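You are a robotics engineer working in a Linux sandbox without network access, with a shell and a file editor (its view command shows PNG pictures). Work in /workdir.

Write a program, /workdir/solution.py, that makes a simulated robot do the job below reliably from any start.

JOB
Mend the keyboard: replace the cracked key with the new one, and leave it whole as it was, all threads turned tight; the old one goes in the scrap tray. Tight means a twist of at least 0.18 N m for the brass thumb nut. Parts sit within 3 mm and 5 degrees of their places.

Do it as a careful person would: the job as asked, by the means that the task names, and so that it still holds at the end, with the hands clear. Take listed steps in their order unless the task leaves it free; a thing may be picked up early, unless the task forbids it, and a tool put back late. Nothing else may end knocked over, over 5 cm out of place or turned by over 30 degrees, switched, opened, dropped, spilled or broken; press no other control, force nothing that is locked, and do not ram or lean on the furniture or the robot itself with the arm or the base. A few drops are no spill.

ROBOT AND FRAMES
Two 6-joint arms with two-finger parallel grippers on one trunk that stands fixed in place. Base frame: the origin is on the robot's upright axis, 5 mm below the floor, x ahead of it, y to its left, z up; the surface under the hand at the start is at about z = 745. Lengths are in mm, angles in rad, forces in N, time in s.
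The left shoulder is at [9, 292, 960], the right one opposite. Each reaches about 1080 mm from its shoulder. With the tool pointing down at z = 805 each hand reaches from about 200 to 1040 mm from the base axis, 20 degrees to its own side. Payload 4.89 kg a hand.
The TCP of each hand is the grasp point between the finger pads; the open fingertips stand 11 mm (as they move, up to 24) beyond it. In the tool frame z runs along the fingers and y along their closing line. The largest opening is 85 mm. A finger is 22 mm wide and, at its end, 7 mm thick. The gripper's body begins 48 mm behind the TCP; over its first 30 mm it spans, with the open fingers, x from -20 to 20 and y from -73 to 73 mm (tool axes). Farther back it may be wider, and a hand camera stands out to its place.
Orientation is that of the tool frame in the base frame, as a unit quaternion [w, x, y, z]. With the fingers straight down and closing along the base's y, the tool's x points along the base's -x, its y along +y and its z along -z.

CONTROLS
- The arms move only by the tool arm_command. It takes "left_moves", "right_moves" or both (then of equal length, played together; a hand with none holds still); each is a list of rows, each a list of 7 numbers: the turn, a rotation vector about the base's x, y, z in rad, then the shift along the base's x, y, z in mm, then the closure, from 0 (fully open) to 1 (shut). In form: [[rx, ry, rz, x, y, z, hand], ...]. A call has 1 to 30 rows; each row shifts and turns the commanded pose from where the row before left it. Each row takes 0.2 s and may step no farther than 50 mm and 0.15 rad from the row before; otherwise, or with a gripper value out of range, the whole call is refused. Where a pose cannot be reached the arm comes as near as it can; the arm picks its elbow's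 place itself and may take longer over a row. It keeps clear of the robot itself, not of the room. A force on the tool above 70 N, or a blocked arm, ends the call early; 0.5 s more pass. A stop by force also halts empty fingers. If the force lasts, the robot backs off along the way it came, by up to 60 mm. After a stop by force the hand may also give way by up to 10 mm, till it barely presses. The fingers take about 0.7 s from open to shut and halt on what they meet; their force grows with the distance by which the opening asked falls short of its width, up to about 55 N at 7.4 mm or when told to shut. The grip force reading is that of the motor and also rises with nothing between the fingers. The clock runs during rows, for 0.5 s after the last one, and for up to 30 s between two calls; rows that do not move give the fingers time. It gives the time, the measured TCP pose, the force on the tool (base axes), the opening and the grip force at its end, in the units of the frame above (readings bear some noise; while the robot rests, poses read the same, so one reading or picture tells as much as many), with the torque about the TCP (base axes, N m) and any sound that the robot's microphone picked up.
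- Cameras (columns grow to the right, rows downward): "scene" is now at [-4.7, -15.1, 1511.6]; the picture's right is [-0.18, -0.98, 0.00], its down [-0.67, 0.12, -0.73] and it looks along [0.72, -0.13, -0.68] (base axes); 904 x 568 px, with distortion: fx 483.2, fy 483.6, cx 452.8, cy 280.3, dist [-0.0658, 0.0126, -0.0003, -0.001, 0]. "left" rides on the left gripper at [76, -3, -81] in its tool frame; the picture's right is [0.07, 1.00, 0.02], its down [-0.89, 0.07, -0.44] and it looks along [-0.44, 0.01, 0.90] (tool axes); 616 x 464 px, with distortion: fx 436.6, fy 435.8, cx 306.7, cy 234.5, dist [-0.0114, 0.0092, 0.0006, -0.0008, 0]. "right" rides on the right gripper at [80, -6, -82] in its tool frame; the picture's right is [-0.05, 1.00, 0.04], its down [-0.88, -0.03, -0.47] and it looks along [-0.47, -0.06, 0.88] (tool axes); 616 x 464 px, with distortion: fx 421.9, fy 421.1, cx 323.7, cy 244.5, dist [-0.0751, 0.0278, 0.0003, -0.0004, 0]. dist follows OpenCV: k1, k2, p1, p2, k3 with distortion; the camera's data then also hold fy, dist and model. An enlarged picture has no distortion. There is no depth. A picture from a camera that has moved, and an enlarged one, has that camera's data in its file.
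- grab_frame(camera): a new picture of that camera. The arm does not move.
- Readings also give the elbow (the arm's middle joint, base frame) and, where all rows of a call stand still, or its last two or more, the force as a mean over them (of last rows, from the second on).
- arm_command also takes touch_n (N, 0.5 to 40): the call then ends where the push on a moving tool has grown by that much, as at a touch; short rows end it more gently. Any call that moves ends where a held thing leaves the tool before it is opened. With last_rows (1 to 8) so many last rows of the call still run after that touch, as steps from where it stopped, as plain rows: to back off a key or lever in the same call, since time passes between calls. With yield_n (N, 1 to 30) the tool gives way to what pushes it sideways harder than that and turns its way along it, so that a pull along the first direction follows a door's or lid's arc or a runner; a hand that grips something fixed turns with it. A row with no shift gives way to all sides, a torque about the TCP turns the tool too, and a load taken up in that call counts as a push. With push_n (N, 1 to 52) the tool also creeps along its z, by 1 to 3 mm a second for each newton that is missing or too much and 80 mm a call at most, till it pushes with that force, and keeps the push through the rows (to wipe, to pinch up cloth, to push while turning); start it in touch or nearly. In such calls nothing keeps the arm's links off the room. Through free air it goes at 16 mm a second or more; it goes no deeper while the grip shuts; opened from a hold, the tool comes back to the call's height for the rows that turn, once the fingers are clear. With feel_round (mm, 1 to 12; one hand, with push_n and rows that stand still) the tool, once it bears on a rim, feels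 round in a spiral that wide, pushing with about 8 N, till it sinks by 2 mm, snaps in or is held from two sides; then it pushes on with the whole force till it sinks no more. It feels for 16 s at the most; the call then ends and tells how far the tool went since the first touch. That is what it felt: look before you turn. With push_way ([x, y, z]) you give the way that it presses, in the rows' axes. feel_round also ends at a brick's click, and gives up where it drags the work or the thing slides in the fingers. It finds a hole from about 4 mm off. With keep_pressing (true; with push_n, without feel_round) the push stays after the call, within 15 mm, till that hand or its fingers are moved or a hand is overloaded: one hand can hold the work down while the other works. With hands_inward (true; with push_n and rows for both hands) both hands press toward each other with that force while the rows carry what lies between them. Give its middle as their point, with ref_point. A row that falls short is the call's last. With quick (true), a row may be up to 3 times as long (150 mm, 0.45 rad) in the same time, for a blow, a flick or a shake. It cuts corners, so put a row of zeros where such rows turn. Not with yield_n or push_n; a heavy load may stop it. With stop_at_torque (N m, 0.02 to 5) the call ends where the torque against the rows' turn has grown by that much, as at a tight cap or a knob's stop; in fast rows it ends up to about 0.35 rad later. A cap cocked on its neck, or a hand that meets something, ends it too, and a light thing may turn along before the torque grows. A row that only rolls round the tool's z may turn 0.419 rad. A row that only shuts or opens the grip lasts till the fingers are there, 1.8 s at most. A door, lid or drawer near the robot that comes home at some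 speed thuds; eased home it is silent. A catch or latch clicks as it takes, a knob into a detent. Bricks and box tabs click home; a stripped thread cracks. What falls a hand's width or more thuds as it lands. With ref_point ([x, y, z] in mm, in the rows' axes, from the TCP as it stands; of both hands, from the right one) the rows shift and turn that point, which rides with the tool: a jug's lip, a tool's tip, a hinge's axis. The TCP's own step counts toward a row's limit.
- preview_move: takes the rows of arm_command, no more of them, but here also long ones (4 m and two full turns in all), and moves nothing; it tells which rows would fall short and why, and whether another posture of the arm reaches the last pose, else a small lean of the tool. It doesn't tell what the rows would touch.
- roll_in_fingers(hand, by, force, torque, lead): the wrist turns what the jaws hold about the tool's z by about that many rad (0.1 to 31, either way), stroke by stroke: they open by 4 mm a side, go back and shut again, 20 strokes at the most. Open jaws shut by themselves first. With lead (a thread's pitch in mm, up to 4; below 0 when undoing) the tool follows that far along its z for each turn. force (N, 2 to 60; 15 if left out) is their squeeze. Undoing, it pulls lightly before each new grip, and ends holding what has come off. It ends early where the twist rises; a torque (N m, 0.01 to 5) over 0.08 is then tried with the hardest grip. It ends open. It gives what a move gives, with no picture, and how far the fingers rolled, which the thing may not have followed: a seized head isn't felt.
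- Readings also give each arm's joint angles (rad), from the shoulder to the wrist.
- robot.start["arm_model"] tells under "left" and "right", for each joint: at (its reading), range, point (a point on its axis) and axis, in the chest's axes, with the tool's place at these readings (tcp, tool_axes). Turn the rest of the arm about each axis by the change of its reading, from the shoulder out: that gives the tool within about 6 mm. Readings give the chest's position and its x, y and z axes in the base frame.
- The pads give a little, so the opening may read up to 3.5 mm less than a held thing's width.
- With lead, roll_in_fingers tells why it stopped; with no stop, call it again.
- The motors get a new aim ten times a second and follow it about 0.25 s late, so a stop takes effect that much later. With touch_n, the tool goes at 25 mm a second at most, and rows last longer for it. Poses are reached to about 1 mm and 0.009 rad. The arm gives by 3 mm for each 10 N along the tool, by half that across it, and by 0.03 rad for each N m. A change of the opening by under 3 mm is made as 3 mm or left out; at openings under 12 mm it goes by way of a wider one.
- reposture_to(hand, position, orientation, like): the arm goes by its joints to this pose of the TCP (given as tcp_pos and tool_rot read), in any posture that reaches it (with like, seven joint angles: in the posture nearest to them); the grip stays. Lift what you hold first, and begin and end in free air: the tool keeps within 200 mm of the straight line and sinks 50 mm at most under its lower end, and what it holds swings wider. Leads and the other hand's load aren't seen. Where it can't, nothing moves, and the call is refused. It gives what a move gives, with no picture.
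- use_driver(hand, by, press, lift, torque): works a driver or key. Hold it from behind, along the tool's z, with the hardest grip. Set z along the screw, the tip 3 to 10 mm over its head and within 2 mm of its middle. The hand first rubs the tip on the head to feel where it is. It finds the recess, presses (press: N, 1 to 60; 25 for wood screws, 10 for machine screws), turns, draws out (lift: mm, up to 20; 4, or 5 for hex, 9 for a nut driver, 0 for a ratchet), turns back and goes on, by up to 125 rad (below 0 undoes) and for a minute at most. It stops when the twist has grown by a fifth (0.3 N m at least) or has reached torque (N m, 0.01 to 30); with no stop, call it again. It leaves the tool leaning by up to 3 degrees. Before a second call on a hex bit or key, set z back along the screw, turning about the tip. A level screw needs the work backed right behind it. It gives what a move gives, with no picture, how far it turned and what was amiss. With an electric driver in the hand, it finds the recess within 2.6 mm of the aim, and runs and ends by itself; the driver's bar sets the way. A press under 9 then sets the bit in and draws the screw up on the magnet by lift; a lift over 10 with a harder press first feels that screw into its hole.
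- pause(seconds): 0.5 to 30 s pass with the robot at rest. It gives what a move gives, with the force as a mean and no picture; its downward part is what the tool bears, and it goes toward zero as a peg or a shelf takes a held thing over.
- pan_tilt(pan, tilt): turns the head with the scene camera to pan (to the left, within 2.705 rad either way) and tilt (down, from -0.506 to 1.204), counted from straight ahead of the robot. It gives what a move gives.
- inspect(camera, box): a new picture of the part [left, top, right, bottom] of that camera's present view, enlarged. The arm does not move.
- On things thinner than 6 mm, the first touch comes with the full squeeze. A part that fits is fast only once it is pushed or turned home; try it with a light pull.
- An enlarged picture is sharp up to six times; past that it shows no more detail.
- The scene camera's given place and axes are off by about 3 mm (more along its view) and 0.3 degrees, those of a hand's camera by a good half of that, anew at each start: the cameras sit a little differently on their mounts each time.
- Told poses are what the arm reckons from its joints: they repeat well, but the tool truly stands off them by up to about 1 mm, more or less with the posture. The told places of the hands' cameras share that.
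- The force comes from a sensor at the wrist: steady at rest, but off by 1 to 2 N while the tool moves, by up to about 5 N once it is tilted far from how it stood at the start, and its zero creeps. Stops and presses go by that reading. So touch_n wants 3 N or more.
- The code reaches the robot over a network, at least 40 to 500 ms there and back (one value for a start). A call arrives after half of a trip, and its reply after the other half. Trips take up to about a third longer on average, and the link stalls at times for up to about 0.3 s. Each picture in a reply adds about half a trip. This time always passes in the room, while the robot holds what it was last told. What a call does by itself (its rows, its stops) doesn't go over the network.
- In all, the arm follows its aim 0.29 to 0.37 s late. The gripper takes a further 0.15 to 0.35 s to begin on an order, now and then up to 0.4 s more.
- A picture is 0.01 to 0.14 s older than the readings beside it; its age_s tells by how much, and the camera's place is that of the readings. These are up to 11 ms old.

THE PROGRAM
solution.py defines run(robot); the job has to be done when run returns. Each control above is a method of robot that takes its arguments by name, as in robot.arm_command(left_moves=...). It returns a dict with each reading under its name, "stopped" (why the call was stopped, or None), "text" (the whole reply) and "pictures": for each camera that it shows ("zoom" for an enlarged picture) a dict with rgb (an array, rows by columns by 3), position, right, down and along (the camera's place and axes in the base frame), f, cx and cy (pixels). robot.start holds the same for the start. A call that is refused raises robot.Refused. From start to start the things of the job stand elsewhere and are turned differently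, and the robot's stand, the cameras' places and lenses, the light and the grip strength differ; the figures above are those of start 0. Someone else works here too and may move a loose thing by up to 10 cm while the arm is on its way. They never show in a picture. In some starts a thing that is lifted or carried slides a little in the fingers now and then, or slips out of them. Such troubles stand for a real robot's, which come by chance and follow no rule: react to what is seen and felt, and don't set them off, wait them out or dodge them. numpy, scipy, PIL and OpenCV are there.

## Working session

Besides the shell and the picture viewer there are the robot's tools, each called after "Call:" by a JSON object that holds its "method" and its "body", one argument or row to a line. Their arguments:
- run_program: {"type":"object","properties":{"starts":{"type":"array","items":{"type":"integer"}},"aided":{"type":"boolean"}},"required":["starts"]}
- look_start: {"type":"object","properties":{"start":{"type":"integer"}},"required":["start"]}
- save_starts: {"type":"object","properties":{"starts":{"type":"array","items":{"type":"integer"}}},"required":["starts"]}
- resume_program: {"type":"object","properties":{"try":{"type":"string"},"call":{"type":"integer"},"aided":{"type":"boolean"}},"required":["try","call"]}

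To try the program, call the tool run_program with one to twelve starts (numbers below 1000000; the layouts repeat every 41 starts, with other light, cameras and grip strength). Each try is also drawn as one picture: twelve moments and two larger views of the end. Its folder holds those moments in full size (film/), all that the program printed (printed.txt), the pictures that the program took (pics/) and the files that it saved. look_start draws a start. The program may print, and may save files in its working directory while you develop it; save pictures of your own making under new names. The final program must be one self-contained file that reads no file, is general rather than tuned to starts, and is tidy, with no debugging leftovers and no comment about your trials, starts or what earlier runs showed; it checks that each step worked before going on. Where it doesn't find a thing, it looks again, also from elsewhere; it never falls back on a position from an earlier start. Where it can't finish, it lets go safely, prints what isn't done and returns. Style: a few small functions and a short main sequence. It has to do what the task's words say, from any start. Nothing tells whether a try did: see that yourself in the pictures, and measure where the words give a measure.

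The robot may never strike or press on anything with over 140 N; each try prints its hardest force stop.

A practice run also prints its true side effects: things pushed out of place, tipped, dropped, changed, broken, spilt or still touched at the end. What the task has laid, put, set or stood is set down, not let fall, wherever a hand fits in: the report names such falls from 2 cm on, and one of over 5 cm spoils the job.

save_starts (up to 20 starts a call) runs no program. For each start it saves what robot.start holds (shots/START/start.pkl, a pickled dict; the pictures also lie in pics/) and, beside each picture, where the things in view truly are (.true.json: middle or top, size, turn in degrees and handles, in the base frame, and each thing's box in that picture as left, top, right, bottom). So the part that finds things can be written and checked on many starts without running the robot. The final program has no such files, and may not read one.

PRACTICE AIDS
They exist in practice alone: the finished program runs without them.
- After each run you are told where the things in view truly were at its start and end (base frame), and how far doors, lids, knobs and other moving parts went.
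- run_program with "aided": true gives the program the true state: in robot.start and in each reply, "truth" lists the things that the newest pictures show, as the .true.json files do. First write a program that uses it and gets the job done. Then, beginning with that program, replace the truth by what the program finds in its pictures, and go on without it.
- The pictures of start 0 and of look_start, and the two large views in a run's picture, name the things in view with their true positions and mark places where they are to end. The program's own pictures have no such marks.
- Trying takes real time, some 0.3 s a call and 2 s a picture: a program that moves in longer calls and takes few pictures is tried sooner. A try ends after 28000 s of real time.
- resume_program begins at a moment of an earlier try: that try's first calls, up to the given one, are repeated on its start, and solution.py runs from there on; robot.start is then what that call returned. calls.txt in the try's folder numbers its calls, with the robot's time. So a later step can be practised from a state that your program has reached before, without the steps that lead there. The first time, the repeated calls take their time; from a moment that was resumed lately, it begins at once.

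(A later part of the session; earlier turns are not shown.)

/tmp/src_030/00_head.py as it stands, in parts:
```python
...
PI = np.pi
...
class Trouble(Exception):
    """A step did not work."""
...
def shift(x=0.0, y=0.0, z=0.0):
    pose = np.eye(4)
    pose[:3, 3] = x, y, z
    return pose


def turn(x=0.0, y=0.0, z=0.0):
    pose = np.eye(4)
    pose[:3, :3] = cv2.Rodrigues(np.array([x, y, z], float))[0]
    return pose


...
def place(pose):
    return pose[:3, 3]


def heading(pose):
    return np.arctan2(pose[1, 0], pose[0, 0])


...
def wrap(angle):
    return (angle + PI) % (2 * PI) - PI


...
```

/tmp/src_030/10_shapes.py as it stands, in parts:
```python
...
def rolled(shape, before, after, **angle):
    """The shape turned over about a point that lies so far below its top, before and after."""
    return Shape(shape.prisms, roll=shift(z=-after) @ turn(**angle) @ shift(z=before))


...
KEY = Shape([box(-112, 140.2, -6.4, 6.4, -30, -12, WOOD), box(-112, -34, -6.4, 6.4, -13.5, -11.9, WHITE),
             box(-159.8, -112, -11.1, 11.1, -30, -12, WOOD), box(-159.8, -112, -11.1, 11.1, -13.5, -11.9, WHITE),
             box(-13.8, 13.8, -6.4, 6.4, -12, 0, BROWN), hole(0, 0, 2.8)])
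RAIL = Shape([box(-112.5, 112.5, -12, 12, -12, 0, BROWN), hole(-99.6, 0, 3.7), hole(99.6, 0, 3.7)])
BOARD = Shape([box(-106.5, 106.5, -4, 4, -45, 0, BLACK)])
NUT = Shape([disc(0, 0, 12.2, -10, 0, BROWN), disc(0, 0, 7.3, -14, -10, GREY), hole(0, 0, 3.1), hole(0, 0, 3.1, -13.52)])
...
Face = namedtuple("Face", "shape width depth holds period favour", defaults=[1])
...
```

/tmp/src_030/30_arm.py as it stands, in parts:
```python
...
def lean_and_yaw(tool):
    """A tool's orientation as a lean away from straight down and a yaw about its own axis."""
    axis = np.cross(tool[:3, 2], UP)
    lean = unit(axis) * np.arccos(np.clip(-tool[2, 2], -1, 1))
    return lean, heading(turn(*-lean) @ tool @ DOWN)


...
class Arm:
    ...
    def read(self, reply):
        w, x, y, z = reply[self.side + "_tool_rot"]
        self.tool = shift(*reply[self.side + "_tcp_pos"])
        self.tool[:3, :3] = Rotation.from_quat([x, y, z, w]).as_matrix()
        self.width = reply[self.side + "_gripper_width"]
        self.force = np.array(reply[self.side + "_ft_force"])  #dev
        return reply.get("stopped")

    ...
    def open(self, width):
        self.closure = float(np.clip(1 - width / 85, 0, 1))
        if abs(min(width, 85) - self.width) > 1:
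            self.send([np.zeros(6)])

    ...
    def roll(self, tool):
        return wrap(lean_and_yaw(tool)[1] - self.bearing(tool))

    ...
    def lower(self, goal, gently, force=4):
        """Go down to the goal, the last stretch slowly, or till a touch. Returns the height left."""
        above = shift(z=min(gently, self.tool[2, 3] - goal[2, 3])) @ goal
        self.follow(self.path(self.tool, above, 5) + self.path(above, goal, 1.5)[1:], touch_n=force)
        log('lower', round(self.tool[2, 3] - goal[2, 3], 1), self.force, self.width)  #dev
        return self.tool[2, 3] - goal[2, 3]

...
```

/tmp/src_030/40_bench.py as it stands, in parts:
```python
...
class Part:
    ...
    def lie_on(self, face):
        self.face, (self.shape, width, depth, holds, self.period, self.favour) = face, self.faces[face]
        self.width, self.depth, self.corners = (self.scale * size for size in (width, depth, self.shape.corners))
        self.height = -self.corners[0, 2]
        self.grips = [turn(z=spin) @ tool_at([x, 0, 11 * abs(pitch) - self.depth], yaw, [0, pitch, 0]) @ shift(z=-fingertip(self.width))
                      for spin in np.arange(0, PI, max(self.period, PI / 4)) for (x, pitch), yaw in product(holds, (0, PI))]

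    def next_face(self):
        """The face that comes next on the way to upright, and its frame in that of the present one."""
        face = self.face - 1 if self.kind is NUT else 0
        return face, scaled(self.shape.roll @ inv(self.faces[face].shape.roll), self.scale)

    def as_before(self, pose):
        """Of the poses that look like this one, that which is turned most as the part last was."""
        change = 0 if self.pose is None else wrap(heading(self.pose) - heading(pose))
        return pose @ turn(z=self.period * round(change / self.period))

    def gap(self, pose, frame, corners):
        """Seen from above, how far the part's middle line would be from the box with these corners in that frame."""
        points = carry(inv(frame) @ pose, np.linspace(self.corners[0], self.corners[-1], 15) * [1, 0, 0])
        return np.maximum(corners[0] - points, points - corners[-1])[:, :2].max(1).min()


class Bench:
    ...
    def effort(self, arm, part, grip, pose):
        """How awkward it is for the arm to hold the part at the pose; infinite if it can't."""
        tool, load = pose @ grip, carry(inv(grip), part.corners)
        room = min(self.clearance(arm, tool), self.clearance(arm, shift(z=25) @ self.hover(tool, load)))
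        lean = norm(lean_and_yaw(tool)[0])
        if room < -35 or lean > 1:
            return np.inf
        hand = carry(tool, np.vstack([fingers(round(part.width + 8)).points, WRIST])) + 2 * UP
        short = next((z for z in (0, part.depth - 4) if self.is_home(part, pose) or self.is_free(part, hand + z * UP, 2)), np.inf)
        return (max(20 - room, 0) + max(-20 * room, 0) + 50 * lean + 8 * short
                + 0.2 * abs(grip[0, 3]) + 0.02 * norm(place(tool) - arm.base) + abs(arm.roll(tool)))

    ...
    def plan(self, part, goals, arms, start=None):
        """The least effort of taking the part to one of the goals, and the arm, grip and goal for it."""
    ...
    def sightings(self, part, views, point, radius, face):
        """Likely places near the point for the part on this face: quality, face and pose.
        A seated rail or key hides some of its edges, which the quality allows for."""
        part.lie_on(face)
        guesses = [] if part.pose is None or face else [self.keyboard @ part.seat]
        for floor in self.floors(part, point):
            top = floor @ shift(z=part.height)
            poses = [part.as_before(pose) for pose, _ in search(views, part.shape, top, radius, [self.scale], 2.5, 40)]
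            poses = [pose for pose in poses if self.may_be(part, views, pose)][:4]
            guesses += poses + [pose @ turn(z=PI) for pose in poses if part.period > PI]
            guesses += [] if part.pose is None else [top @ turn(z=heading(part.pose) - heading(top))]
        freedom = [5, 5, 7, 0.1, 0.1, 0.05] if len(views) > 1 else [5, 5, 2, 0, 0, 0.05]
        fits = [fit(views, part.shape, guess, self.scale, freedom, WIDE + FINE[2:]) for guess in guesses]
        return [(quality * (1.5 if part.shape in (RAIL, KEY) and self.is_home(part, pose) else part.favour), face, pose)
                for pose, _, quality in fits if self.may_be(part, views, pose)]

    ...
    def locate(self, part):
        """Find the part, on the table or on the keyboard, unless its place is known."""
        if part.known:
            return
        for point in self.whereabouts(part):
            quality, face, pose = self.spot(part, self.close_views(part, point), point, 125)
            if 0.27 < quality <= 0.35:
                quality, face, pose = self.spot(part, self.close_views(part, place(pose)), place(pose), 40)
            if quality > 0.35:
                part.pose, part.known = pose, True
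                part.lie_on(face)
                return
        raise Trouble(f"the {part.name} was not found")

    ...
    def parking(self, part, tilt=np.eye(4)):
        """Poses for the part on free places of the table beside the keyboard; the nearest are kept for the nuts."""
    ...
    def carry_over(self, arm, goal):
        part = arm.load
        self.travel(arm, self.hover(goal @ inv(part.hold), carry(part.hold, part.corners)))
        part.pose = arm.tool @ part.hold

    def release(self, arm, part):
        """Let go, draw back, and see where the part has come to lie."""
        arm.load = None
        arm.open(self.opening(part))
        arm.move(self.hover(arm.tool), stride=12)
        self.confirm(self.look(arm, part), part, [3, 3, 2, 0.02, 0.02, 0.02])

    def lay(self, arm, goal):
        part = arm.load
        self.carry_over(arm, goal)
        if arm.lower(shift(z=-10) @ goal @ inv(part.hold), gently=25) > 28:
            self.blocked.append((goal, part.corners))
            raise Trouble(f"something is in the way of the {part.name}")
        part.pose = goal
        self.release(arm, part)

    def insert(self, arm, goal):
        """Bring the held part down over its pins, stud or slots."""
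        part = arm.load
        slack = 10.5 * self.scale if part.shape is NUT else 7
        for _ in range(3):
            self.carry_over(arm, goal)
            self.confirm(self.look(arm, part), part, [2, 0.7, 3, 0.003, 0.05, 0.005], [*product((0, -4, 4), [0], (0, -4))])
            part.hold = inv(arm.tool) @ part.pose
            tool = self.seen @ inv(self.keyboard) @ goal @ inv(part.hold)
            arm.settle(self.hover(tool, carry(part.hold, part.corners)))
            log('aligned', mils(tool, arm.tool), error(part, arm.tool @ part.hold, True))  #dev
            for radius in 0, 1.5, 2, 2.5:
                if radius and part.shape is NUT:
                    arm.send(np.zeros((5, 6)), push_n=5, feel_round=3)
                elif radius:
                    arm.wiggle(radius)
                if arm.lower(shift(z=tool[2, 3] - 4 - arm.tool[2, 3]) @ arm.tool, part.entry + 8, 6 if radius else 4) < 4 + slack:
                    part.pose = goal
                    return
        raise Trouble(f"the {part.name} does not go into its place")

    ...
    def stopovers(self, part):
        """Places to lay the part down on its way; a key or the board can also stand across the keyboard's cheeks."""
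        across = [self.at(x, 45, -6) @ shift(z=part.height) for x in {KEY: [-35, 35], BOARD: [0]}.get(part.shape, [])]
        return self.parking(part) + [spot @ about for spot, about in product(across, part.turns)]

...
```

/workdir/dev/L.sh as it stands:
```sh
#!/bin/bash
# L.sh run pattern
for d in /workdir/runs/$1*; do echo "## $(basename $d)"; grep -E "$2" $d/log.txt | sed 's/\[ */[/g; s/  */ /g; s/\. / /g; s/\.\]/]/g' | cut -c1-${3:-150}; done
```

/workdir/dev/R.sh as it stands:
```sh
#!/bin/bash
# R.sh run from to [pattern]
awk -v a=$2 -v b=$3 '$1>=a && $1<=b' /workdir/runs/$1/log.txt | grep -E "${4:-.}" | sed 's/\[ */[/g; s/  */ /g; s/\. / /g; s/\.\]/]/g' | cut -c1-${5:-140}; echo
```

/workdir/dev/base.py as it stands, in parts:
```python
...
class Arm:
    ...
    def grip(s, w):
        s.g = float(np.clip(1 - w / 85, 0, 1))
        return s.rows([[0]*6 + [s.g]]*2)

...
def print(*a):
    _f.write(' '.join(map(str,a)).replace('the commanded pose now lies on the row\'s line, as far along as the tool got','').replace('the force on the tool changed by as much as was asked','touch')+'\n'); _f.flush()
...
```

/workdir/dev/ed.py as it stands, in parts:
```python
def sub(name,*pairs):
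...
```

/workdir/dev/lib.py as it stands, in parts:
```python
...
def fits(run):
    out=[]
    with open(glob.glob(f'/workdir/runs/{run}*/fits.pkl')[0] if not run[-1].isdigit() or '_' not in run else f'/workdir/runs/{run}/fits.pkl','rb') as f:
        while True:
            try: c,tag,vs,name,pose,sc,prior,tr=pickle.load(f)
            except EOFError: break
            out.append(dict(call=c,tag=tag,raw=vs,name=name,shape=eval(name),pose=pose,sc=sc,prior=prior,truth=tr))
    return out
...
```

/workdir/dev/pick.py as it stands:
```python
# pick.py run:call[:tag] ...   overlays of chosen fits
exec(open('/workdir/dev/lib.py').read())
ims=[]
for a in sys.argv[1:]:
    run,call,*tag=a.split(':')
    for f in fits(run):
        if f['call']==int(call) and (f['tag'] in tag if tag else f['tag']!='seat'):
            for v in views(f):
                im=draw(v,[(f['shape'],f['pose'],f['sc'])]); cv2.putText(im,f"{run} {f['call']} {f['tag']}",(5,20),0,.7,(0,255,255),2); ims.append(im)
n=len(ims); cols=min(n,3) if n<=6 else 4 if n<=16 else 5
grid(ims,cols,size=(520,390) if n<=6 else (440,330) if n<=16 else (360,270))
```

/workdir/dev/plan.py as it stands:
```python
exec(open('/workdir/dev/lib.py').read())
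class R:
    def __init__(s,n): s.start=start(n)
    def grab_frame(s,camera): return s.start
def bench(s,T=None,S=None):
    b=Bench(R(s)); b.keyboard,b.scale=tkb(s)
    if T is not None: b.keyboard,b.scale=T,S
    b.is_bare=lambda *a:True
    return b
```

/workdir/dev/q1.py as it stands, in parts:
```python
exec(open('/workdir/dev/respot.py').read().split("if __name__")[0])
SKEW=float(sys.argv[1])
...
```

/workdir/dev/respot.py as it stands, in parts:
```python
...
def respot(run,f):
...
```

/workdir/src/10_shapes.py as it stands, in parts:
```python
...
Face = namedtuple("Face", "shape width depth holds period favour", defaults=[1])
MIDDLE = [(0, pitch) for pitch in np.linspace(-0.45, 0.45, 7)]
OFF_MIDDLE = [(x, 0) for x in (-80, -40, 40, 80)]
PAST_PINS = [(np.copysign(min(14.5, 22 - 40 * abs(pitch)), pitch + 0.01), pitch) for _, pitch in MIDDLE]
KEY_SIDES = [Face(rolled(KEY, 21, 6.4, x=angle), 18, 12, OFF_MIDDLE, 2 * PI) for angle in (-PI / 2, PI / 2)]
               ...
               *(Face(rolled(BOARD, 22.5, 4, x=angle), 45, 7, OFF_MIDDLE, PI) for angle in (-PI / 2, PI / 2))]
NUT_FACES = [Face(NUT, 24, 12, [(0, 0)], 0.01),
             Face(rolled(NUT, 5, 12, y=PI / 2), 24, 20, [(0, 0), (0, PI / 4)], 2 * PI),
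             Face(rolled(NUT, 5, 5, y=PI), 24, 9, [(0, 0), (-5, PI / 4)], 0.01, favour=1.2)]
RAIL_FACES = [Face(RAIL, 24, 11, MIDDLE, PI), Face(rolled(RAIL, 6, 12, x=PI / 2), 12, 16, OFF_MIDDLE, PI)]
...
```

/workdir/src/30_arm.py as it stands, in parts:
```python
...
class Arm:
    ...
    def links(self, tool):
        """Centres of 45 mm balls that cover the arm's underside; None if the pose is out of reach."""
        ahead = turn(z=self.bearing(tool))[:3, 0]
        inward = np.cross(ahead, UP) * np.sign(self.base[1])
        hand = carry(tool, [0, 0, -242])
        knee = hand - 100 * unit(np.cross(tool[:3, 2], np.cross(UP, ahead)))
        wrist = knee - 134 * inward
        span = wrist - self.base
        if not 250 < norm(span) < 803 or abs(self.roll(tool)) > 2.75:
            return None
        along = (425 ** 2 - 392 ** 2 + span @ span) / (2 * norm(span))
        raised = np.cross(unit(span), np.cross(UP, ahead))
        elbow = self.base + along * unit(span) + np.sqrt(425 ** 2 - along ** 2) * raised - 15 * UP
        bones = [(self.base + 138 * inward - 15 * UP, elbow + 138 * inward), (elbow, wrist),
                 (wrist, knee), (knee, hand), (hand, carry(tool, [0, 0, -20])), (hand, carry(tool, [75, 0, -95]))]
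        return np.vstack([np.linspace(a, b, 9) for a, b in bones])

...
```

Call:
{"method": "run_program", "body": {
  "starts": [50,51,52,53,54,57],
  "aided": true
}}

```text
start 50: the program ran to its end; ended at 1816 s after 391 calls; force stops 0; side effects: none; picture: runs/030_start50/film.png
truly, at the start (base frame, mm): c piano key middle [787.0, -243.0, 788.0], turned 80.0 degrees; c sharp piano key middle [762.0, -228.0, 789.0], turned 80.0 degrees; new key middle [693.0, 49.0, 769.0], turned -101.0 degrees; d sharp piano key middle [767.0, -198.0, 789.0], turned 80.0 degrees; e piano key middle [796.0, -193.0, 788.0], turned 80.0 degrees; f piano key middle [800.0, -168.0, 788.0], turned 80.0 degrees; f sharp piano key middle [775.0, -154.0, 789.0], turned 80.0 degrees; g piano key middle [805.0, -143.0, 788.0], turned 80.0 degrees; g sharp piano key middle [780.0, -126.0, 789.0], turned 80.0 degrees; a piano key middle [809.0, -118.0, 788.0], turned 80.0 degrees; a sharp piano key middle [784.0, -97.0, 789.0], turned 80.0 degrees; b piano key middle [813.0, -93.0, 788.0], turned 80.0 degrees; key stop rail middle [720.0, -154.0, 805.0], turned 80.0 degrees; name board middle [820.0, -171.0, 822.0], turned 80.0 degrees; brass thumb nut middle [701.0, -261.0, 819.0], turned 80.0 degrees; brass thumb nut middle [738.0, -47.0, 819.0], turned 80.0 degrees
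truly, at the end (base frame, mm): c piano key middle [787.0, -243.0, 788.0], turned 80.0 degrees; c sharp piano key middle [762.0, -228.0, 789.0], turned 80.0 degrees; new key middle [792.0, -218.0, 788.0], turned 80.0 degrees; d sharp piano key middle [767.0, -198.0, 789.0], turned 80.0 degrees; e piano key middle [796.0, -193.0, 788.0], turned 80.0 degrees; f piano key middle [800.0, -168.0, 788.0], turned 80.0 degrees; f sharp piano key middle [775.0, -154.0, 789.0], turned 80.0 degrees; g piano key middle [805.0, -143.0, 788.0], turned 80.0 degrees; g sharp piano key middle [780.0, -126.0, 789.0], turned 80.0 degrees; a piano key middle [809.0, -118.0, 788.0], turned 80.0 degrees; a sharp piano key middle [784.0, -97.0, 789.0], turned 80.0 degrees; b piano key middle [814.0, -93.0, 788.0], turned 80.0 degrees; key stop rail middle [720.0, -154.0, 805.0], turned 80.0 degrees; name board middle [820.0, -172.0, 822.0], turned 80.0 degrees; brass thumb nut middle [701.0, -261.0, 819.0], turned 51.0 degrees; brass thumb nut middle [738.0, -47.0, 819.0], turned -115.0 degrees
The keyboard is mended.

start 51: the program ran to its end; ended at 907 s after 208 calls; force stops 0; side effects: none; picture: runs/030_start51/film.png
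truly, at the start (base frame, mm): c piano key middle [521.0, 245.0, 784.0], turned -92.0 degrees; c sharp piano key middle [546.0, 235.0, 784.0], turned -92.0 degrees; new key middle [504.0, -47.0, 766.0], turned -94.0 degrees; d sharp piano key middle [545.0, 208.0, 784.0], turned -92.0 degrees; e piano key middle [519.0, 200.0, 784.0], turned -92.0 degrees; f piano key middle [518.0, 177.0, 784.0], turned -92.0 degrees; f sharp piano key middle [543.0, 168.0, 784.0], turned -92.0 degrees; g piano key middle [518.0, 154.0, 784.0], turned -92.0 degrees; g sharp piano key middle [542.0, 142.0, 784.0], turned -92.0 degrees; a piano key middle [517.0, 132.0, 784.0], turned -92.0 degrees; a sharp piano key middle [541.0, 116.0, 784.0], turned -92.0 degrees; b piano key middle [516.0, 109.0, 784.0], turned -92.0 degrees; key stop rail middle [592.0, 174.0, 798.0], turned -92.0 degrees; name board middle [501.0, 178.0, 814.0], turned -92.0 degrees; brass thumb nut middle [595.0, 271.0, 811.0], turned -92.0 degrees; brass thumb nut middle [588.0, 78.0, 811.0], turned -92.0 degrees
truly, at the end (base frame, mm): c piano key middle [521.0, 245.0, 784.0], turned -92.0 degrees; c sharp piano key middle [546.0, 235.0, 784.0], turned -92.0 degrees; new key middle [520.0, 223.0, 784.0], turned -92.0 degrees; d sharp piano key middle [545.0, 208.0, 784.0], turned -92.0 degrees; e piano key middle [519.0, 200.0, 784.0], turned -92.0 degrees; f piano key middle [518.0, 177.0, 784.0], turned -92.0 degrees; f sharp piano key middle [543.0, 168.0, 784.0], turned -92.0 degrees; g piano key middle [518.0, 154.0, 784.0], turned -92.0 degrees; g sharp piano key middle [542.0, 142.0, 784.0], turned -92.0 degrees; a piano key middle [517.0, 132.0, 784.0], turned -92.0 degrees; a sharp piano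 key middle [541.0, 116.0, 784.0], turned -92.0 degrees; b piano key middle [516.0, 109.0, 784.0], turned -92.0 degrees; key stop rail middle [485.0, 418.0, 748.0], turned -71.0 degrees; name board middle [434.0, 517.0, 762.0], turned -93.0 degrees; brass thumb nut middle [428.0, 355.0, 747.0], turned -93.0 degrees; brass thumb nut middle [482.0, 353.0, 747.0], turned -92.0 degrees
Stopped: the right arm's way was blocked. Not done: put on the stop rail, put on the thumb nut, put on the thumb nut, put on the name board

start 52: the program ran to its end; ended at 759 s after 204 calls; force stops 0; side effects: wk nut0 on the floor; picture: runs/030_start52/film.png
truly, at the start (base frame, mm): c piano key middle [544.0, 230.0, 779.0], turned -95.0 degrees; c sharp piano key middle [568.0, 218.0, 779.0], turned -95.0 degrees; new key middle [492.0, -41.0, 757.0], turned -97.0 degrees; d sharp piano key middle [566.0, 190.0, 779.0], turned -95.0 degrees; e piano key middle [539.0, 183.0, 779.0], turned -95.0 degrees; f piano key middle [537.0, 160.0, 779.0], turned -95.0 degrees; f sharp piano key middle [562.0, 149.0, 779.0], turned -95.0 degrees; g piano key middle [535.0, 136.0, 779.0], turned -95.0 degrees; g sharp piano key middle [559.0, 122.0, 779.0], turned -95.0 degrees; a piano key middle [533.0, 113.0, 779.0], turned -95.0 degrees; a sharp piano key middle [557.0, 96.0, 779.0], turned -95.0 degrees; b piano key middle [530.0, 90.0, 779.0], turned -95.0 degrees; key stop rail middle [612.0, 153.0, 794.0], turned -95.0 degrees; name board middle [519.0, 161.0, 810.0], turned -95.0 degrees; brass thumb nut middle [622.0, 252.0, 807.0], turned -95.0 degrees; brass thumb nut middle [603.0, 53.0, 807.0], turned -95.0 degrees
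truly, at the end (base frame, mm): c piano key middle [544.0, 230.0, 779.0], turned -95.0 degrees; c sharp piano key middle [568.0, 218.0, 779.0], turned -95.0 degrees; new key middle [492.0, -41.0, 757.0], turned -97.0 degrees; d sharp piano key middle [566.0, 190.0, 779.0], turned -95.0 degrees; e piano key middle [539.0, 183.0, 779.0], turned -95.0 degrees; f piano key middle [537.0, 160.0, 779.0], turned -95.0 degrees; f sharp piano key middle [562.0, 149.0, 779.0], turned -95.0 degrees; g piano key middle [535.0, 136.0, 779.0], turned -95.0 degrees; g sharp piano key middle [559.0, 122.0, 779.0], turned -95.0 degrees; a piano key middle [533.0, 113.0, 779.0], turned -95.0 degrees; a sharp piano key middle [557.0, 96.0, 779.0], turned -95.0 degrees; b piano key middle [530.0, 90.0, 779.0], turned -95.0 degrees; key stop rail middle [612.0, 153.0, 794.0], turned -95.0 degrees; name board middle [471.0, 513.0, 756.0], turned -96.0 degrees; brass thumb nut middle [2285.0, 1171.0, 7.0], turned -131.0 degrees; brass thumb nut middle [603.0, 53.0, 807.0], turned -95.0 degrees
Stopped: lost. Not done: take off the thumb nut, take off the thumb nut, take off the stop rail, scrap the cracked key, put on the new key, put on the stop rail, put on the thumb nut, put on the thumb nut, put on the name board

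start 53: the program ran to its end; ended at 422 s after 75 calls; force stops 0; side effects: none; picture: runs/030_start53/film.png
truly, at the start (base frame, mm): c piano key middle [488.0, 198.0, 776.0], turned -76.0 degrees; c sharp piano key middle [514.0, 196.0, 776.0], turned -76.0 degrees; new key middle [532.0, -88.0, 759.0], turned 97.0 degrees; d sharp piano key middle [521.0, 170.0, 776.0], turned -76.0 degrees; e piano key middle [499.0, 156.0, 776.0], turned -76.0 degrees; f piano key middle [505.0, 134.0, 776.0], turned -76.0 degrees; f sharp piano key middle [530.0, 133.0, 776.0], turned -76.0 degrees; g piano key middle [510.0, 113.0, 776.0], turned -76.0 degrees; g sharp piano key middle [537.0, 108.0, 776.0], turned -76.0 degrees; a piano key middle [516.0, 91.0, 776.0], turned -76.0 degrees; a sharp piano key middle [543.0, 84.0, 776.0], turned -76.0 degrees; b piano key middle [521.0, 70.0, 776.0], turned -76.0 degrees; key stop rail middle [574.0, 152.0, 790.0], turned -76.0 degrees; name board middle [488.0, 130.0, 805.0], turned -76.0 degrees; brass thumb nut middle [550.0, 243.0, 802.0], turned -76.0 degrees; brass thumb nut middle [597.0, 61.0, 802.0], turned -76.0 degrees
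truly, at the end (base frame, mm): c piano key middle [488.0, 198.0, 776.0], turned -76.0 degrees; c sharp piano key middle [514.0, 196.0, 776.0], turned -76.0 degrees; new key middle [532.0, -88.0, 759.0], turned 97.0 degrees; d sharp piano key middle [521.0, 170.0, 776.0], turned -76.0 degrees; e piano key middle [499.0, 156.0, 776.0], turned -76.0 degrees; f piano key middle [505.0, 134.0, 776.0], turned -76.0 degrees; f sharp piano key middle [530.0, 133.0, 776.0], turned -76.0 degrees; g piano key middle [510.0, 113.0, 776.0], turned -76.0 degrees; g sharp piano key middle [537.0, 108.0, 776.0], turned -76.0 degrees; a piano key middle [516.0, 91.0, 776.0], turned -76.0 degrees; a sharp piano key middle [543.0, 84.0, 776.0], turned -76.0 degrees; b piano key middle [521.0, 70.0, 776.0], turned -76.0 degrees; key stop rail middle [574.0, 152.0, 790.0], turned -76.0 degrees; name board middle [433.0, 454.0, 754.0], turned -75.0 degrees; brass thumb nut middle [534.0, 190.0, 785.0], turned -12.0 degrees; brass thumb nut middle [597.0, 61.0, 802.0], turned -76.0 degrees
Stopped: the thumb nut or its place is out of reach. Not done: take off the thumb nut, take off the thumb nut, take off the stop rail, scrap the cracked key, put on the new key, put on the stop rail, put on the thumb nut, put on the thumb nut, put on the name board

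start 54: the program ran to its end; ended at 830 s after 208 calls; force stops 0; side effects: none; picture: runs/030_start54/film.png
truly, at the start (base frame, mm): c piano key middle [610.0, 246.0, 780.0], turned -79.0 degrees; c sharp piano key middle [637.0, 242.0, 780.0], turned -79.0 degrees; new key middle [645.0, -17.0, 762.0], turned 107.0 degrees; d sharp piano key middle [642.0, 215.0, 780.0], turned -79.0 degrees; e piano key middle [619.0, 201.0, 780.0], turned -79.0 degrees; f piano key middle [624.0, 178.0, 780.0], turned -79.0 degrees; f sharp piano key middle [650.0, 175.0, 780.0], turned -79.0 degrees; g piano key middle [628.0, 155.0, 780.0], turned -79.0 degrees; g sharp piano key middle [655.0, 149.0, 780.0], turned -79.0 degrees; a piano key middle [633.0, 132.0, 780.0], turned -79.0 degrees; a sharp piano key middle [660.0, 122.0, 780.0], turned -79.0 degrees; b piano key middle [637.0, 109.0, 780.0], turned -79.0 degrees; key stop rail middle [697.0, 192.0, 794.0], turned -79.0 degrees; name board middle [606.0, 174.0, 811.0], turned -79.0 degrees; brass thumb nut middle [678.0, 289.0, 807.0], turned -79.0 degrees; brass thumb nut middle [716.0, 95.0, 807.0], turned -79.0 degrees
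truly, at the end (base frame, mm): c piano key middle [610.0, 246.0, 780.0], turned -79.0 degrees; c sharp piano key middle [637.0, 242.0, 780.0], turned -79.0 degrees; new key middle [615.0, 223.0, 780.0], turned -79.0 degrees; d sharp piano key middle [642.0, 215.0, 780.0], turned -79.0 degrees; e piano key middle [619.0, 201.0, 780.0], turned -79.0 degrees; f piano key middle [624.0, 178.0, 780.0], turned -79.0 degrees; f sharp piano key middle [650.0, 175.0, 780.0], turned -79.0 degrees; g piano key middle [628.0, 155.0, 780.0], turned -79.0 degrees; g sharp piano key middle [655.0, 149.0, 780.0], turned -79.0 degrees; a piano key middle [633.0, 132.0, 780.0], turned -79.0 degrees; a sharp piano key middle [660.0, 122.0, 780.0], turned -79.0 degrees; b piano key middle [637.0, 109.0, 780.0], turned -79.0 degrees; key stop rail middle [499.0, 426.0, 741.0], turned -75.0 degrees; name board middle [435.0, 494.0, 739.0], turned -79.0 degrees; brass thumb nut middle [492.0, 335.0, 742.0], turned -78.0 degrees; brass thumb nut middle [539.0, 379.0, 742.0], turned 101.0 degrees
Stopped: the right arm's way was blocked. Not done: put on the stop rail, put on the thumb nut, put on the thumb nut, put on the name board

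start 57: the program ran to its end; ended at 1105 s after 241 calls; force stops 0; side effects: none; picture: runs/030_start57/film.png
truly, at the start (base frame, mm): c piano key middle [858.0, -226.0, 785.0], turned 81.0 degrees; c sharp piano key middle [832.0, -212.0, 785.0], turned 81.0 degrees; new key middle [894.0, 2.0, 755.0], turned -101.0 degrees; d sharp piano key middle [837.0, -183.0, 785.0], turned 81.0 degrees; e piano key middle [865.0, -177.0, 785.0], turned 81.0 degrees; f piano key middle [869.0, -152.0, 785.0], turned 81.0 degrees; f sharp piano key middle [843.0, -139.0, 785.0], turned 81.0 degrees; g piano key middle [872.0, -128.0, 785.0], turned 81.0 degrees; g sharp piano key middle [847.0, -111.0, 785.0], turned 81.0 degrees; a piano key middle [876.0, -103.0, 785.0], turned 81.0 degrees; a sharp piano key middle [852.0, -83.0, 785.0], turned 81.0 degrees; b piano key middle [880.0, -78.0, 785.0], turned 81.0 degrees; key stop rail middle [789.0, -140.0, 801.0], turned 81.0 degrees; name board middle [888.0, -155.0, 818.0], turned 81.0 degrees; brass thumb nut middle [774.0, -245.0, 814.0], turned 81.0 degrees; brass thumb nut middle [805.0, -36.0, 814.0], turned 81.0 degrees
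truly, at the end (base frame, mm): c piano key middle [858.0, -226.0, 785.0], turned 81.0 degrees; c sharp piano key middle [832.0, -212.0, 785.0], turned 81.0 degrees; new key middle [862.0, -202.0, 785.0], turned 81.0 degrees; d sharp piano key middle [837.0, -183.0, 785.0], turned 81.0 degrees; e piano key middle [865.0, -177.0, 785.0], turned 81.0 degrees; f piano key middle [869.0, -152.0, 785.0], turned 81.0 degrees; f sharp piano key middle [843.0, -139.0, 785.0], turned 81.0 degrees; g piano key middle [872.0, -128.0, 785.0], turned 81.0 degrees; g sharp piano key middle [847.0, -111.0, 785.0], turned 81.0 degrees; a piano key middle [876.0, -103.0, 785.0], turned 81.0 degrees; a sharp piano key middle [852.0, -83.0, 785.0], turned 81.0 degrees; b piano key middle [880.0, -78.0, 785.0], turned 81.0 degrees; key stop rail middle [790.0, -140.0, 801.0], turned 81.0 degrees; name board middle [713.0, -503.0, 761.0], turned 81.0 degrees; brass thumb nut middle [765.0, -275.0, 744.0], turned -78.0 degrees; brass thumb nut middle [793.0, -367.0, 744.0], turned 171.0 degrees
Stopped: the thumb nut or its place is out of reach. Not done: put on the thumb nut, put on the thumb nut, put on the name board
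```

```bash
cd /workdir && for s in 50 51 52 53 54 57; do dev/L.sh 030_start$s '!! DROP|TROUBLE.*[^s]$|spotted [a-z]* [a-z]* [23]|SOUND|STOP.*(block|reach|short)' 135 | grep -v 'scrap tray' | head -$([ $s = 52 ] && echo 5 || echo 11); done
```

```text
## 030_start50
 64 410 !! DROP thumb nut ('carry', 0.9265161855867584) [-132.9 -1.2 50.8] 0.000
 75 433 spotted thumb nut 3 face 2 [-189.9 -5.7 -54.5] 2.050 0.58 0.32 0.77 ERR [0.3 0.5 -0.2] tilt 180
 163 848 spotted new key 3 face 0 [194.8 52.8 -19 ] -1.591 0.61 0.12 0.20 ERR [-1 -0.7 0.3] tilt 0
 175 890 !! DROP new key ('carry', 0.57217117604134) [34.6 -27.8 67.2] 0.000
 183 907 spotted new key 3 face 0 [37.8 -23.8 26.5] 2.705 0.59 0.27 0.17 ERR [-0.9 0.6 0.9] tilt 0
 239 1067 !! TROUBLE the fingers met something over the thumb nut
 248 1088 spotted thumb nut 3 face 2 [-195.4 22.2 -54.5] 3.140 0.58 0.37 0.74 ERR [6 -27.9 0.4] tilt 180
 340 1510 spotted thumb nut 3 face 0 [-168.4 -19.8 -48.6] 0.000 0.82 0.31 0.59 ERR [-0.9 -0.7 1.3] tilt 0
## 030_start51
 138 712 spotted new key 3 face 0 [224.6 -69 -17.8] 1.538 0.60 0.23 0.25 ERR [-0.7 0.1 -0.1] tilt 0
 163 787 !! DROP stop rail ('carry', 0.7558717018212275) [-19.3 -6.6 42.7] 0.000
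 173 812 spotted stop rail 3 face 1 [-19.5 -9.2 17.4] 0.188 0.28 0.69 ERR [-0 0.3 0 ] tilt 90
 192 877 !! TROUBLE the right arm's way was blocked
 193 878 !! TROUBLE the right arm's way was blocked
 194 879 !! TROUBLE the right arm's way was blocked
 195 880 !! TROUBLE the right arm's way was blocked
 196 881 !! TROUBLE the right arm's way was blocked
 197 883 !! TROUBLE the right arm's way was blocked
 198 884 !! TROUBLE the right arm's way was blocked
## 030_start52
 61 335 !! DROP thumb nut ('carry', 0.7504953834691821) [-129.5 -64.6 45.9] 0.000
 71 356 spotted thumb nut 3 face 1 [-86.6 -101.4 44.6] -3.096 0.22 0.29 0.21 ERR [188.8 97.5 10 ] tilt 0
 77 377 spotted thumb nut 3 face 1 [-95 -89.4 39.5] -1.542 0.22 0.34 0.20 ERR [82.8 -195.8 26 ] tilt 0
 86 399 spotted thumb nut 3 face 1 [95.3 -106.2 39 ] -0.138 0.24 0.29 0.25 ERR [6.1 -106.9 16.8] tilt 0
## 030_start53
 63 362 !! DROP thumb nut ('carry', 0.06066207353409203) [-97.7 -4.7 43.9] 0.000
 74 388 spotted thumb nut 3 face 0 [-47.1 -27.6 2.2] 2.119 0.74 0.24 0.53 ERR [1.1 0.2 1.5] tilt 0
 74 388 !! TROUBLE the thumb nut or its place is out of reach
 74 388 !! TROUBLE the thumb nut or its place is out of reach
 74 388 !! TROUBLE the thumb nut or its place is out of reach
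 74 388 !! TROUBLE the thumb nut or its place is out of reach
 74 388 !! TROUBLE the thumb nut or its place is out of reach
 74 388 !! TROUBLE the thumb nut or its place is out of reach
 74 388 !! TROUBLE the thumb nut or its place is out of reach
 74 388 !! TROUBLE the thumb nut or its place is out of reach
## 030_start54
 93 554 !! DROP stop rail ('carry', 0.8030014146667741) [-109.8 -31.7 44.4] 0.000
 103 575 spotted stop rail 3 face 1 [-109.8 -32.6 17.7] -0.031 0.27 0.51 ERR [0.4 0.2 0.5] tilt 90
 155 693 spotted new key 3 face 0 [196.3 -99.4 -18.7] -1.462 0.62 0.19 0.26 ERR [-0.9 0.1 -0.8] tilt 0
 191 803 !! TROUBLE the right arm's way was blocked
 192 804 !! TROUBLE the right arm's way was blocked
 193 805 !! TROUBLE the right arm's way was blocked
 194 806 !! TROUBLE the right arm's way was blocked
 195 807 !! TROUBLE the right arm's way was blocked
 196 808 !! TROUBLE the right arm's way was blocked
 197 809 !! TROUBLE the right arm's way was blocked
## 030_start57
 63 392 !! DROP thumb nut ('carry', 0.011964350247757105) [-110.5 0.7 49.2] 0.000
 74 419 spotted thumb nut 3 face 2 [-136.5 4.4 -52.5] 2.636 0.42 0.28 0.50 ERR [-1.2 0.2 0.9] tilt 180
 87 652 !! DROP thumb nut ('carry', 0.18678316268832484) [63 -3.9 49.5] 0.000
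 98 679 spotted thumb nut 3 face 0 [62.9 -4.6 21.4] 2.725 0.82 0.27 0.63 ERR [-0.2 0.2 0.7] tilt 0
 184 913 spotted new key 3 face 0 [160.1 -91.7 -29.2] -1.608 0.48 0.20 0.16 ERR [-0.2 -0.1 1.1] tilt 16
 240 1072 !! TROUBLE the thumb nut or its place is out of reach
 240 1072 !! TROUBLE the thumb nut or its place is out of reach
 240 1072 !! TROUBLE the thumb nut or its place is out of reach
 240 1072 !! TROUBLE the thumb nut or its place is out of reach
 240 1072 !! TROUBLE the thumb nut or its place is out of reach
```

```bash
cd /workdir && dev/R.sh 030_start51 173 208 'bring|travel|grip|STOP|lower' 200 | uniq -f2 | head -14; sed -n '192p' runs/030_start51/calls.txt | cut -c1-300; cat > /tmp/t7.py <<'E'
__name__='x'
exec(open('/workdir/dev/respot.py').read())
def setup(run,call):
    f=[f for f in fits(run) if f['call']==call and f['tag']=='spot'][0]
    b,part,vs,point=respot(run,f); part.pose,part.known=f['pose'],True
    part.lie_on([x.shape for x in part.faces].index(f['shape'])); return b,part
E
cat > /tmp/t8.py <<'E'
exec(open('/tmp/t7.py').read())
b,part=setup('030_start53',74)
print(inv(b.keyboard)@part.pose,b.scale)
print([round(b.effort(b.arms[0],part,g,part.pose),0) for g in part.grips])
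b,part=setup('030_start57',74)
for arm in b.arms: print([round(b.effort(arm,part,g,part.pose),0) for g in part.grips])
face,frame=part.next_face()
G=b.parking(part,inv(frame))[::5]
print(b.plan(part,G,b.arms)[0], [round(b.plan(part,G,b.arms,s)[0],0) for s in b.stopovers(part)[::7]])
E
OMP_NUM_THREADS=1 python3 /tmp/t8.py | sed 's/np.float64//g'; python3 dev/pick.py 030_start53:74 030_start57:74
```

```text
 173 812 == bring stop rail left lean [-0.6 -0.4 0 ] to [168.6 -111 256.3]
 174 824 travel left [588.1 154.5 871.3] lift 0 miss [-1.1 5.8 1.6 0.5 1 0.5] None
 180 835 lower 0.200 [-0.4 -0.5 0.2] 19.200
 181 838 grip stop rail 11.600 11.642
 183 846 travel left [502.4 38.1 1061 ] lift 0 miss [-1.6 3.5 -1.9 -0.1 1 0.6] None
 190 868 travel left [430.1 470.1 1200 ] lift 0 miss [4 4 0 -0.8 0.1 -0.3] None
 192 877 travel right [488.9 520.5 854.3] lift 0 miss [165.6 58.2 485.1 -1.5 -116.2 44.2] None
 193 878 travel right [488.9 520.5 854.3] lift 0 miss [169.9 56.7 475.1 -1.6 -115.6 44.3] None
 194 879 travel right [488.9 520.5 854.3] lift 0 miss [168.3 55.2 466.2 -1.8 -114.9 43.8] None
 195 880 travel right [488.9 520.5 854.3] lift 0 miss [168.3 55.2 466.2 -2.5 -114.1 42.6] None
 196 881 travel right [488.9 520.5 854.3] lift 0 miss [168.3 58.1 458.9 -2.3 -114.1 42.5] None
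 197 883 travel right [488.9 520.5 854.3] lift 0 miss [163.7 48.1 450.1 -2.8 -112.7 41.2] None
 198 884 travel right [488.9 520.5 854.3] lift 0 miss [166.6 48.1 450.1 -2.9 -111.7 41 ] None
 199 885 travel right [488.9 520.5 854.3] lift 0 miss [166.6 45.3 441.8 -3.9 -111.8 39.9] None
192 876.7 s arm_command
[[ -0.52  -0.85   0.04 -47.11]
 [  0.85  -0.52  -0.05 -27.56]
 [  0.07   0.01   1.     2.18]
 [  0.     0.     0.     1.  ]] 0.9432192578585958
[(inf), (inf), (inf), (inf), (inf), (inf), inf, (inf)]
[inf, inf, inf, inf, inf, inf, inf, inf, inf, inf, inf, inf, inf, inf, inf, inf]
[(inf), (inf), inf, inf, (inf), (inf), (inf), (inf), (inf), (inf), (inf), (inf), (inf), inf, inf, inf]
inf [inf, inf, (454.0), inf, inf, inf, (190.0), inf]
```

View /tmp/a.png

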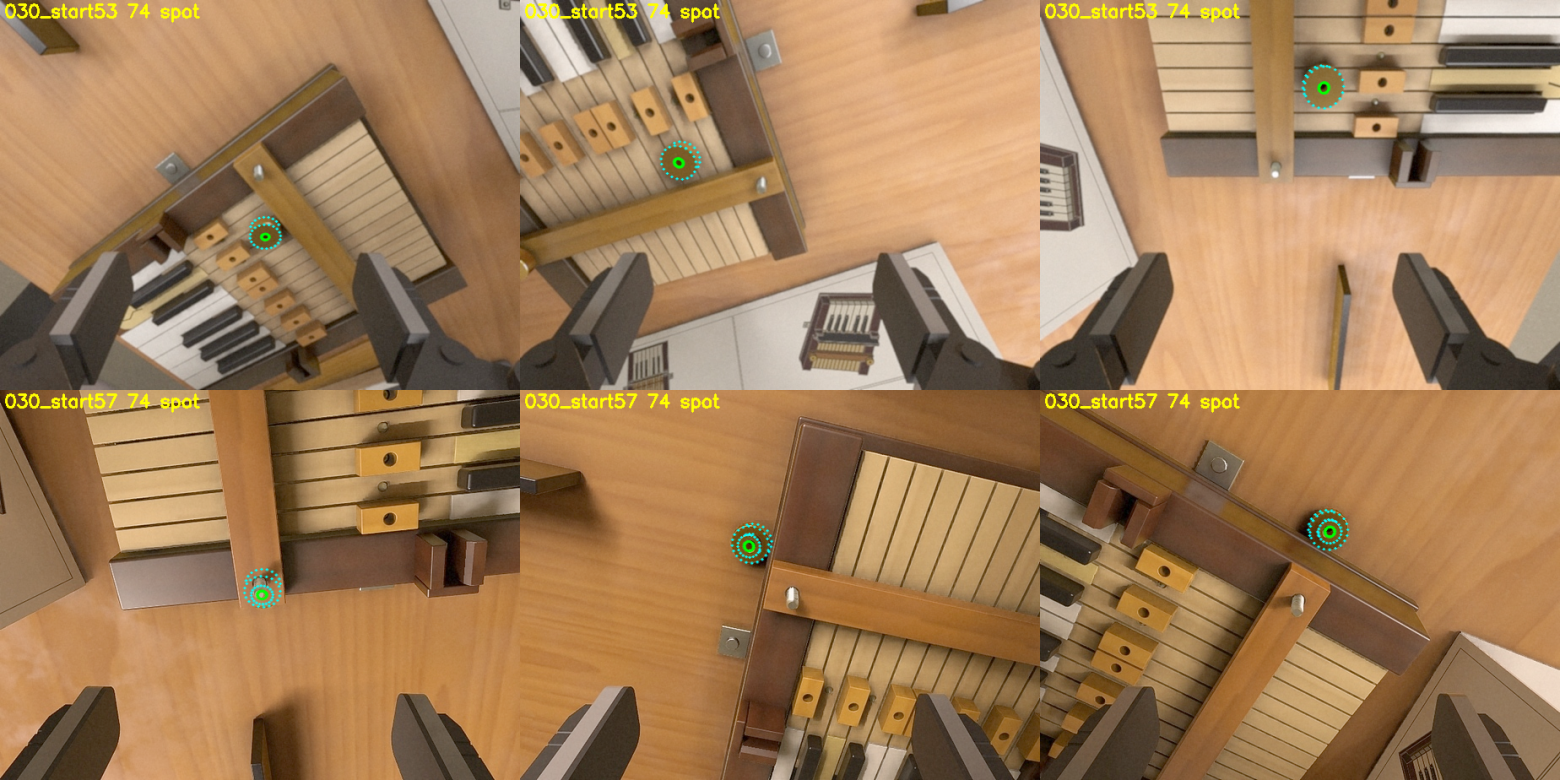

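```bash
cd /workdir && python3 - <<'E'
exec(open('dev/ed.py').read())
sub('10','''NUT_FACES = [Face(NUT, 24, 12, [(0, 0)], 0.01),
             Face(rolled(NUT, 5, 12, y=PI / 2), 24, 20, [(0, 0), (0, PI / 4)], 2 * PI),
             Face(rolled(NUT, 5, 5, y=PI), 24, 9, [(0, 0), (-5, PI / 4)], 0.01, favour=1.2)]''',
'''NUT_FACES = [Face(NUT, 24, 12, BY_WALL, ROUND),
             Face(rolled(NUT, 5, 12, y=PI / 2), 24, 20, BY_WALL + [(0, PI / 4)], 2 * PI),
             Face(rolled(NUT, 5, 5, y=PI), 24, 9, BY_WALL + [(-5, PI / 4)], ROUND, favour=1.2)]''',
'PAST_PINS =','BY_WALL = [(x, 0) for x in (0, -5, 5)]\nPAST_PINS =',
'MIDDLE = [(0, pitch)','ROUND = 0.01\nMIDDLE = [(0, pitch)')
sub('30','''        if not 250 < norm(span) < 803 or abs(self.roll(tool)) > 2.75:''',
'''        if not 250 < norm(span) < 803 or abs(self.roll(tool)) > 2.75 or norm(hand - place(self.rest) * [1, -1, 1]) < 190:''',
'None if the pose is out of reach."""','None if out of reach or at the other hand."""')
sub('40',
'''        if room < -35 or lean > 1:''','''        if room < -35 or lean > 1 or (part.screwed and offset > 1):''',
'''        lean = norm(lean_and_yaw(tool)[0])
''','''        lean, offset = norm(lean_and_yaw(tool)[0]), norm(grip[:2, 3])
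''',
'0.2 * abs(grip[0, 3])','25 * offset / part.corners.max()',
'''                part.pose, part.known = pose, True
                part.lie_on(face)
''','''                part.lie_on(face)
                part.pose, part.known = part.turned_like(pose, self.keyboard if part.period == ROUND else pose), True
''',
('    def as_before(','    def gap('),'''    def turned_like(self, pose, model):
        """Of the poses that look like this one, that which is turned most like the model."""
        change = 0 if model is None else wrap(heading(model) - heading(pose))
        return pose @ turn(z=self.period * round(change / self.period))

''',
'part.as_before(pose)','part.turned_like(pose, part.pose)',
'a key or the board can also stand','a long one can also stand',
'{KEY: [-35, 35], BOARD: [0]}','{KEY: [-35, 35], BOARD: [0], RAIL: [0]}',
('    def lay(self','    def insert('),'''    def lay(self, arm, goal):
        """Set the held part down; a place where that fails is not tried again."""
        part = arm.load
        self.blocked.append((goal, part.corners))
        self.carry_over(arm, goal)
        if arm.lower(shift(z=-10) @ goal @ inv(part.hold), gently=25) > 28:
            raise Trouble(f"something is in the way of the {part.name}")
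        self.blocked.pop()
        part.pose = goal
        self.release(arm, part)

''')
E
sed -i 's/; return b,part/; part.pose=part.turned_like(part.pose,b.keyboard if part.period==ROUND else part.pose); return b,part/' /tmp/t7.py
cat >> /tmp/t8.py <<'E'
b,part=setup('030_start51',173); part.lie_on(0)
g=part.grips[6]
print([round(b.effort(b.arms[1],part,g,s)*1.0,0) for s in b.stopovers(part)])
E
OMP_NUM_THREADS=1 python3 /tmp/t8.py | sed 's/np.float64//g; s/[()]//g; s/\.0//g'; grep -n "roll\b" src/40_bench.py | head -20; dev/R.sh 030_start50 228 345 '!!|bring|lower|grip|confirm' | head -50
```

```text
[[  1.     0.     04 -47.11]
 [  0.     1.    -05 -27.56]
 [ -04   05   1.     2.18]
 [  0.     0.     0.     1.  ]] 0.9432192578585958
[inf, inf, inf, inf, inf, inf, inf, inf, inf, inf, inf, inf, 15, 17, inf, inf, inf, inf, inf, inf, inf, inf, inf, inf]
[inf, inf, inf, inf, inf, inf, inf, inf, inf, inf, inf, inf, inf, inf, inf, inf, inf, inf, inf, inf, inf, inf, inf, inf, inf, inf, inf, inf, inf, inf, inf, inf]
[inf, inf, inf, inf, inf, inf, inf, inf, inf, inf, inf, inf, inf, inf, inf, inf, inf, inf, inf, inf, inf, inf, inf, inf, inf, inf, inf, inf, inf, inf, inf, inf]
inf [inf, inf, inf, inf, inf, inf, inf, inf]
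[inf, inf, inf, inf, inf, inf, inf, inf, inf, inf, inf, inf, inf, inf, inf, inf, inf, inf, inf, inf, inf, inf, inf, inf, inf, inf, inf, inf, inf, inf, inf, inf, inf, inf, inf, inf, inf, inf, inf, inf, inf, inf, inf, inf, inf, inf, inf, inf, 19, 18]
24:        return face, scaled(self.shape.roll @ inv(self.faces[face].shape.roll), self.scale)
170:                + 25 * offset / part.corners.max() + 0.02 * norm(place(tool) - arm.base) + abs(arm.roll(tool)))
175:        middle, roll = shift(z=-part.depth / 2), 0 if part.face else np.arcsin(part.pose[2, 1])
176:        return min((part.pose @ middle @ turn(x=tip - roll) @ inv(middle) for tip in tips),
186:                ways += [(first + self.effort(arm, part, grip, goal) + 3 * abs(arm.roll(pose @ grip) - arm.roll(goal @ grip)),
193:        """Views of the point from the stations (roll of the wrist, distance, sideways lean) that the arm reaches."""
195:        for roll, distance, sideways in stations:
196:            tools = [tool_at(point, bearing + roll, carry(turn(z=bearing), [sideways, -outward, 0]))
211:            views = self.survey(arm, point, [(roll, 220 + 0.6 * part.corners.max(), 0) for roll in (-1.9, 0, 1.9)])
 230 1048 lower 11.100 [0.2 1.2 -1 ] 26.900
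 234 1053 confirm 2 thumb nut 0.600 moved [9.1 -0.1 -0.1 0.1 1.1 -1 ] ERR [5.7 -27.4 -0.4] tilt 180
 234 1053 == bring thumb nut right lean [0.8 -0.1 0 ] to [-232.9 -128.9 -51.9]
 237 1060 confirm 2 thumb nut 0.600 moved [0 -0 0 -0.8 -0.3 0.6] ERR [4.9 -27.7 0.2] tilt 180
 239 1067 lower 24.300 [-0.3 0.4 0.2] 34.400
 239 1067 !! TROUBLE the fingers met something over the thumb nut
 248 1088 == bring thumb nut right lean [0.8 -0.1 0 ] to [-232.9 -128.9 -51.9]
 253 1108 confirm 2 thumb nut 0.670 moved [-0 0 -0 -0.1 0.2 0.1] ERR [5.9 -27.7 0.6] tilt 180
 257 1119 lower 1.600 [0.2 0.5 2.9] 33.900
 258 1121 grip thumb nut 26.300 25.996
 261 1139 lower 11.700 [1.4 1.3 -0.1] 26.300
 265 1144 confirm 2 thumb nut 0.670 moved [2.5 5.1 1.2 -0.6 1.7 1.4] ERR [-0.3 0.5 1 ] tilt 90
 265 1144 == bring thumb nut right lean [0 -0 0] to [-195 22.7 -38.6]
 269 1153 confirm 2 thumb nut 0.540 moved [-0 0 -5.2 -0.2 -0.4 -0.2] ERR [-0.6 0.1 0.8] tilt 90
 271 1162 lower 1.400 [-0.5 0.4 -1 ] 33.900
 272 1164 grip thumb nut 26.900 25.996
 275 1180 lower 18.800 [-0.3 0 0 ] 26.900
 279 1185 confirm 2 thumb nut 0.590 moved [-1.5 -3.3 1.6 1.4 -5.4 -0 ] ERR [-0.2 0.7 -0 ] tilt 90
 279 1185 == bring thumb nut right lean [0 -0 0] to [-195 22.7 -38.6]
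 282 1188 confirm 2 thumb nut 0.590 moved [0 -0 -4 -0.2 -0.1 0.1] ERR [-0.4 0.5 0.1] tilt 90
 284 1197 lower 0.500 [0.2 0 -0.7] 33.900
 285 1199 grip thumb nut 26.000 25.996
 288 1212 lower 10.000 [-0.1 0.3 0.3] 26.000
 292 1217 confirm 2 thumb nut 0.590 moved [1 2 -3.8 -0.9 0.7 0.6] ERR [0.4 1.3 0.6] tilt 90
 292 1217 == bring thumb nut right lean [-0.1 -0.8 0 ] to [-227.5 -146.2 -55 ]
 296 1226 confirm 2 thumb nut 0.580 moved [0 0 3.4 0.4 -0.6 -0.4] ERR [0.8 0.6 0.2] tilt 90
 298 1234 lower 1.100 [-0.3 1.4 -0.4] 34.700
 299 1236 grip thumb nut 26.000 25.996
 302 1253 lower 10.600 [0.7 -0.1 1.4] 26.000
 306 1258 confirm 2 thumb nut 0.810 moved [3.1 -0.2 0 0.3 0.2 -1.6] ERR [2 -0.4 -1.2] tilt 0
 306 1258 == bring thumb nut right lean [-0 -0 0] to [-107.9 0 21.7]
 309 1261 confirm 2 thumb nut 0.700 moved [-0 0 0 -1.7 -0.2 2.4] ERR [0.3 -0.6 1.2] tilt 0
 311 1270 lower 1.200 [-0.3 0.2 -0.8] 34.700
 312 1272 grip thumb nut 26.000 25.996
 316 1281 confirm 2 thumb nut 0.700 moved [0.1 2.3 0 -0.6 -0.5 -0.5] ERR [-0.8 -0.4 0.4] tilt 0
 319 1287 lower 11.500 [0.6 0 -1.3] 26.000
 330 1492 confirm 2 thumb nut 0.650 moved [-7.7 -4.4 -0.2 -2 -0.3 0.9] ERR [-0.7 0.1 0.5] tilt 0
 330 1492 == bring thumb nut right lean [-0 -0 0] to [107.9 0 21.7]
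 333 1495 confirm 2 thumb nut 0.080 moved [0 0 -0 -0.5 -0.1 0.1] ERR [-60.4 -50.2 -0.4] tilt 0
 333 1495 confirm 1 thumb nut 0.110 moved [-0 0 -0 -0.3 0.1 -0 ] ERR [-60.1 -50 -0.5] tilt 0
 333 1495 !! TROUBLE the thumb nut is not where it was
 340 1510 == bring thumb nut right lean [0 -0 0] to [107.9 0 21.7]
 344 1521 confirm 2 thumb nut 0.790 moved [-0 -0 -0 0.8 -0.1 -1.2] ERR [-0.1 -0.8 0.1] tilt 0
```

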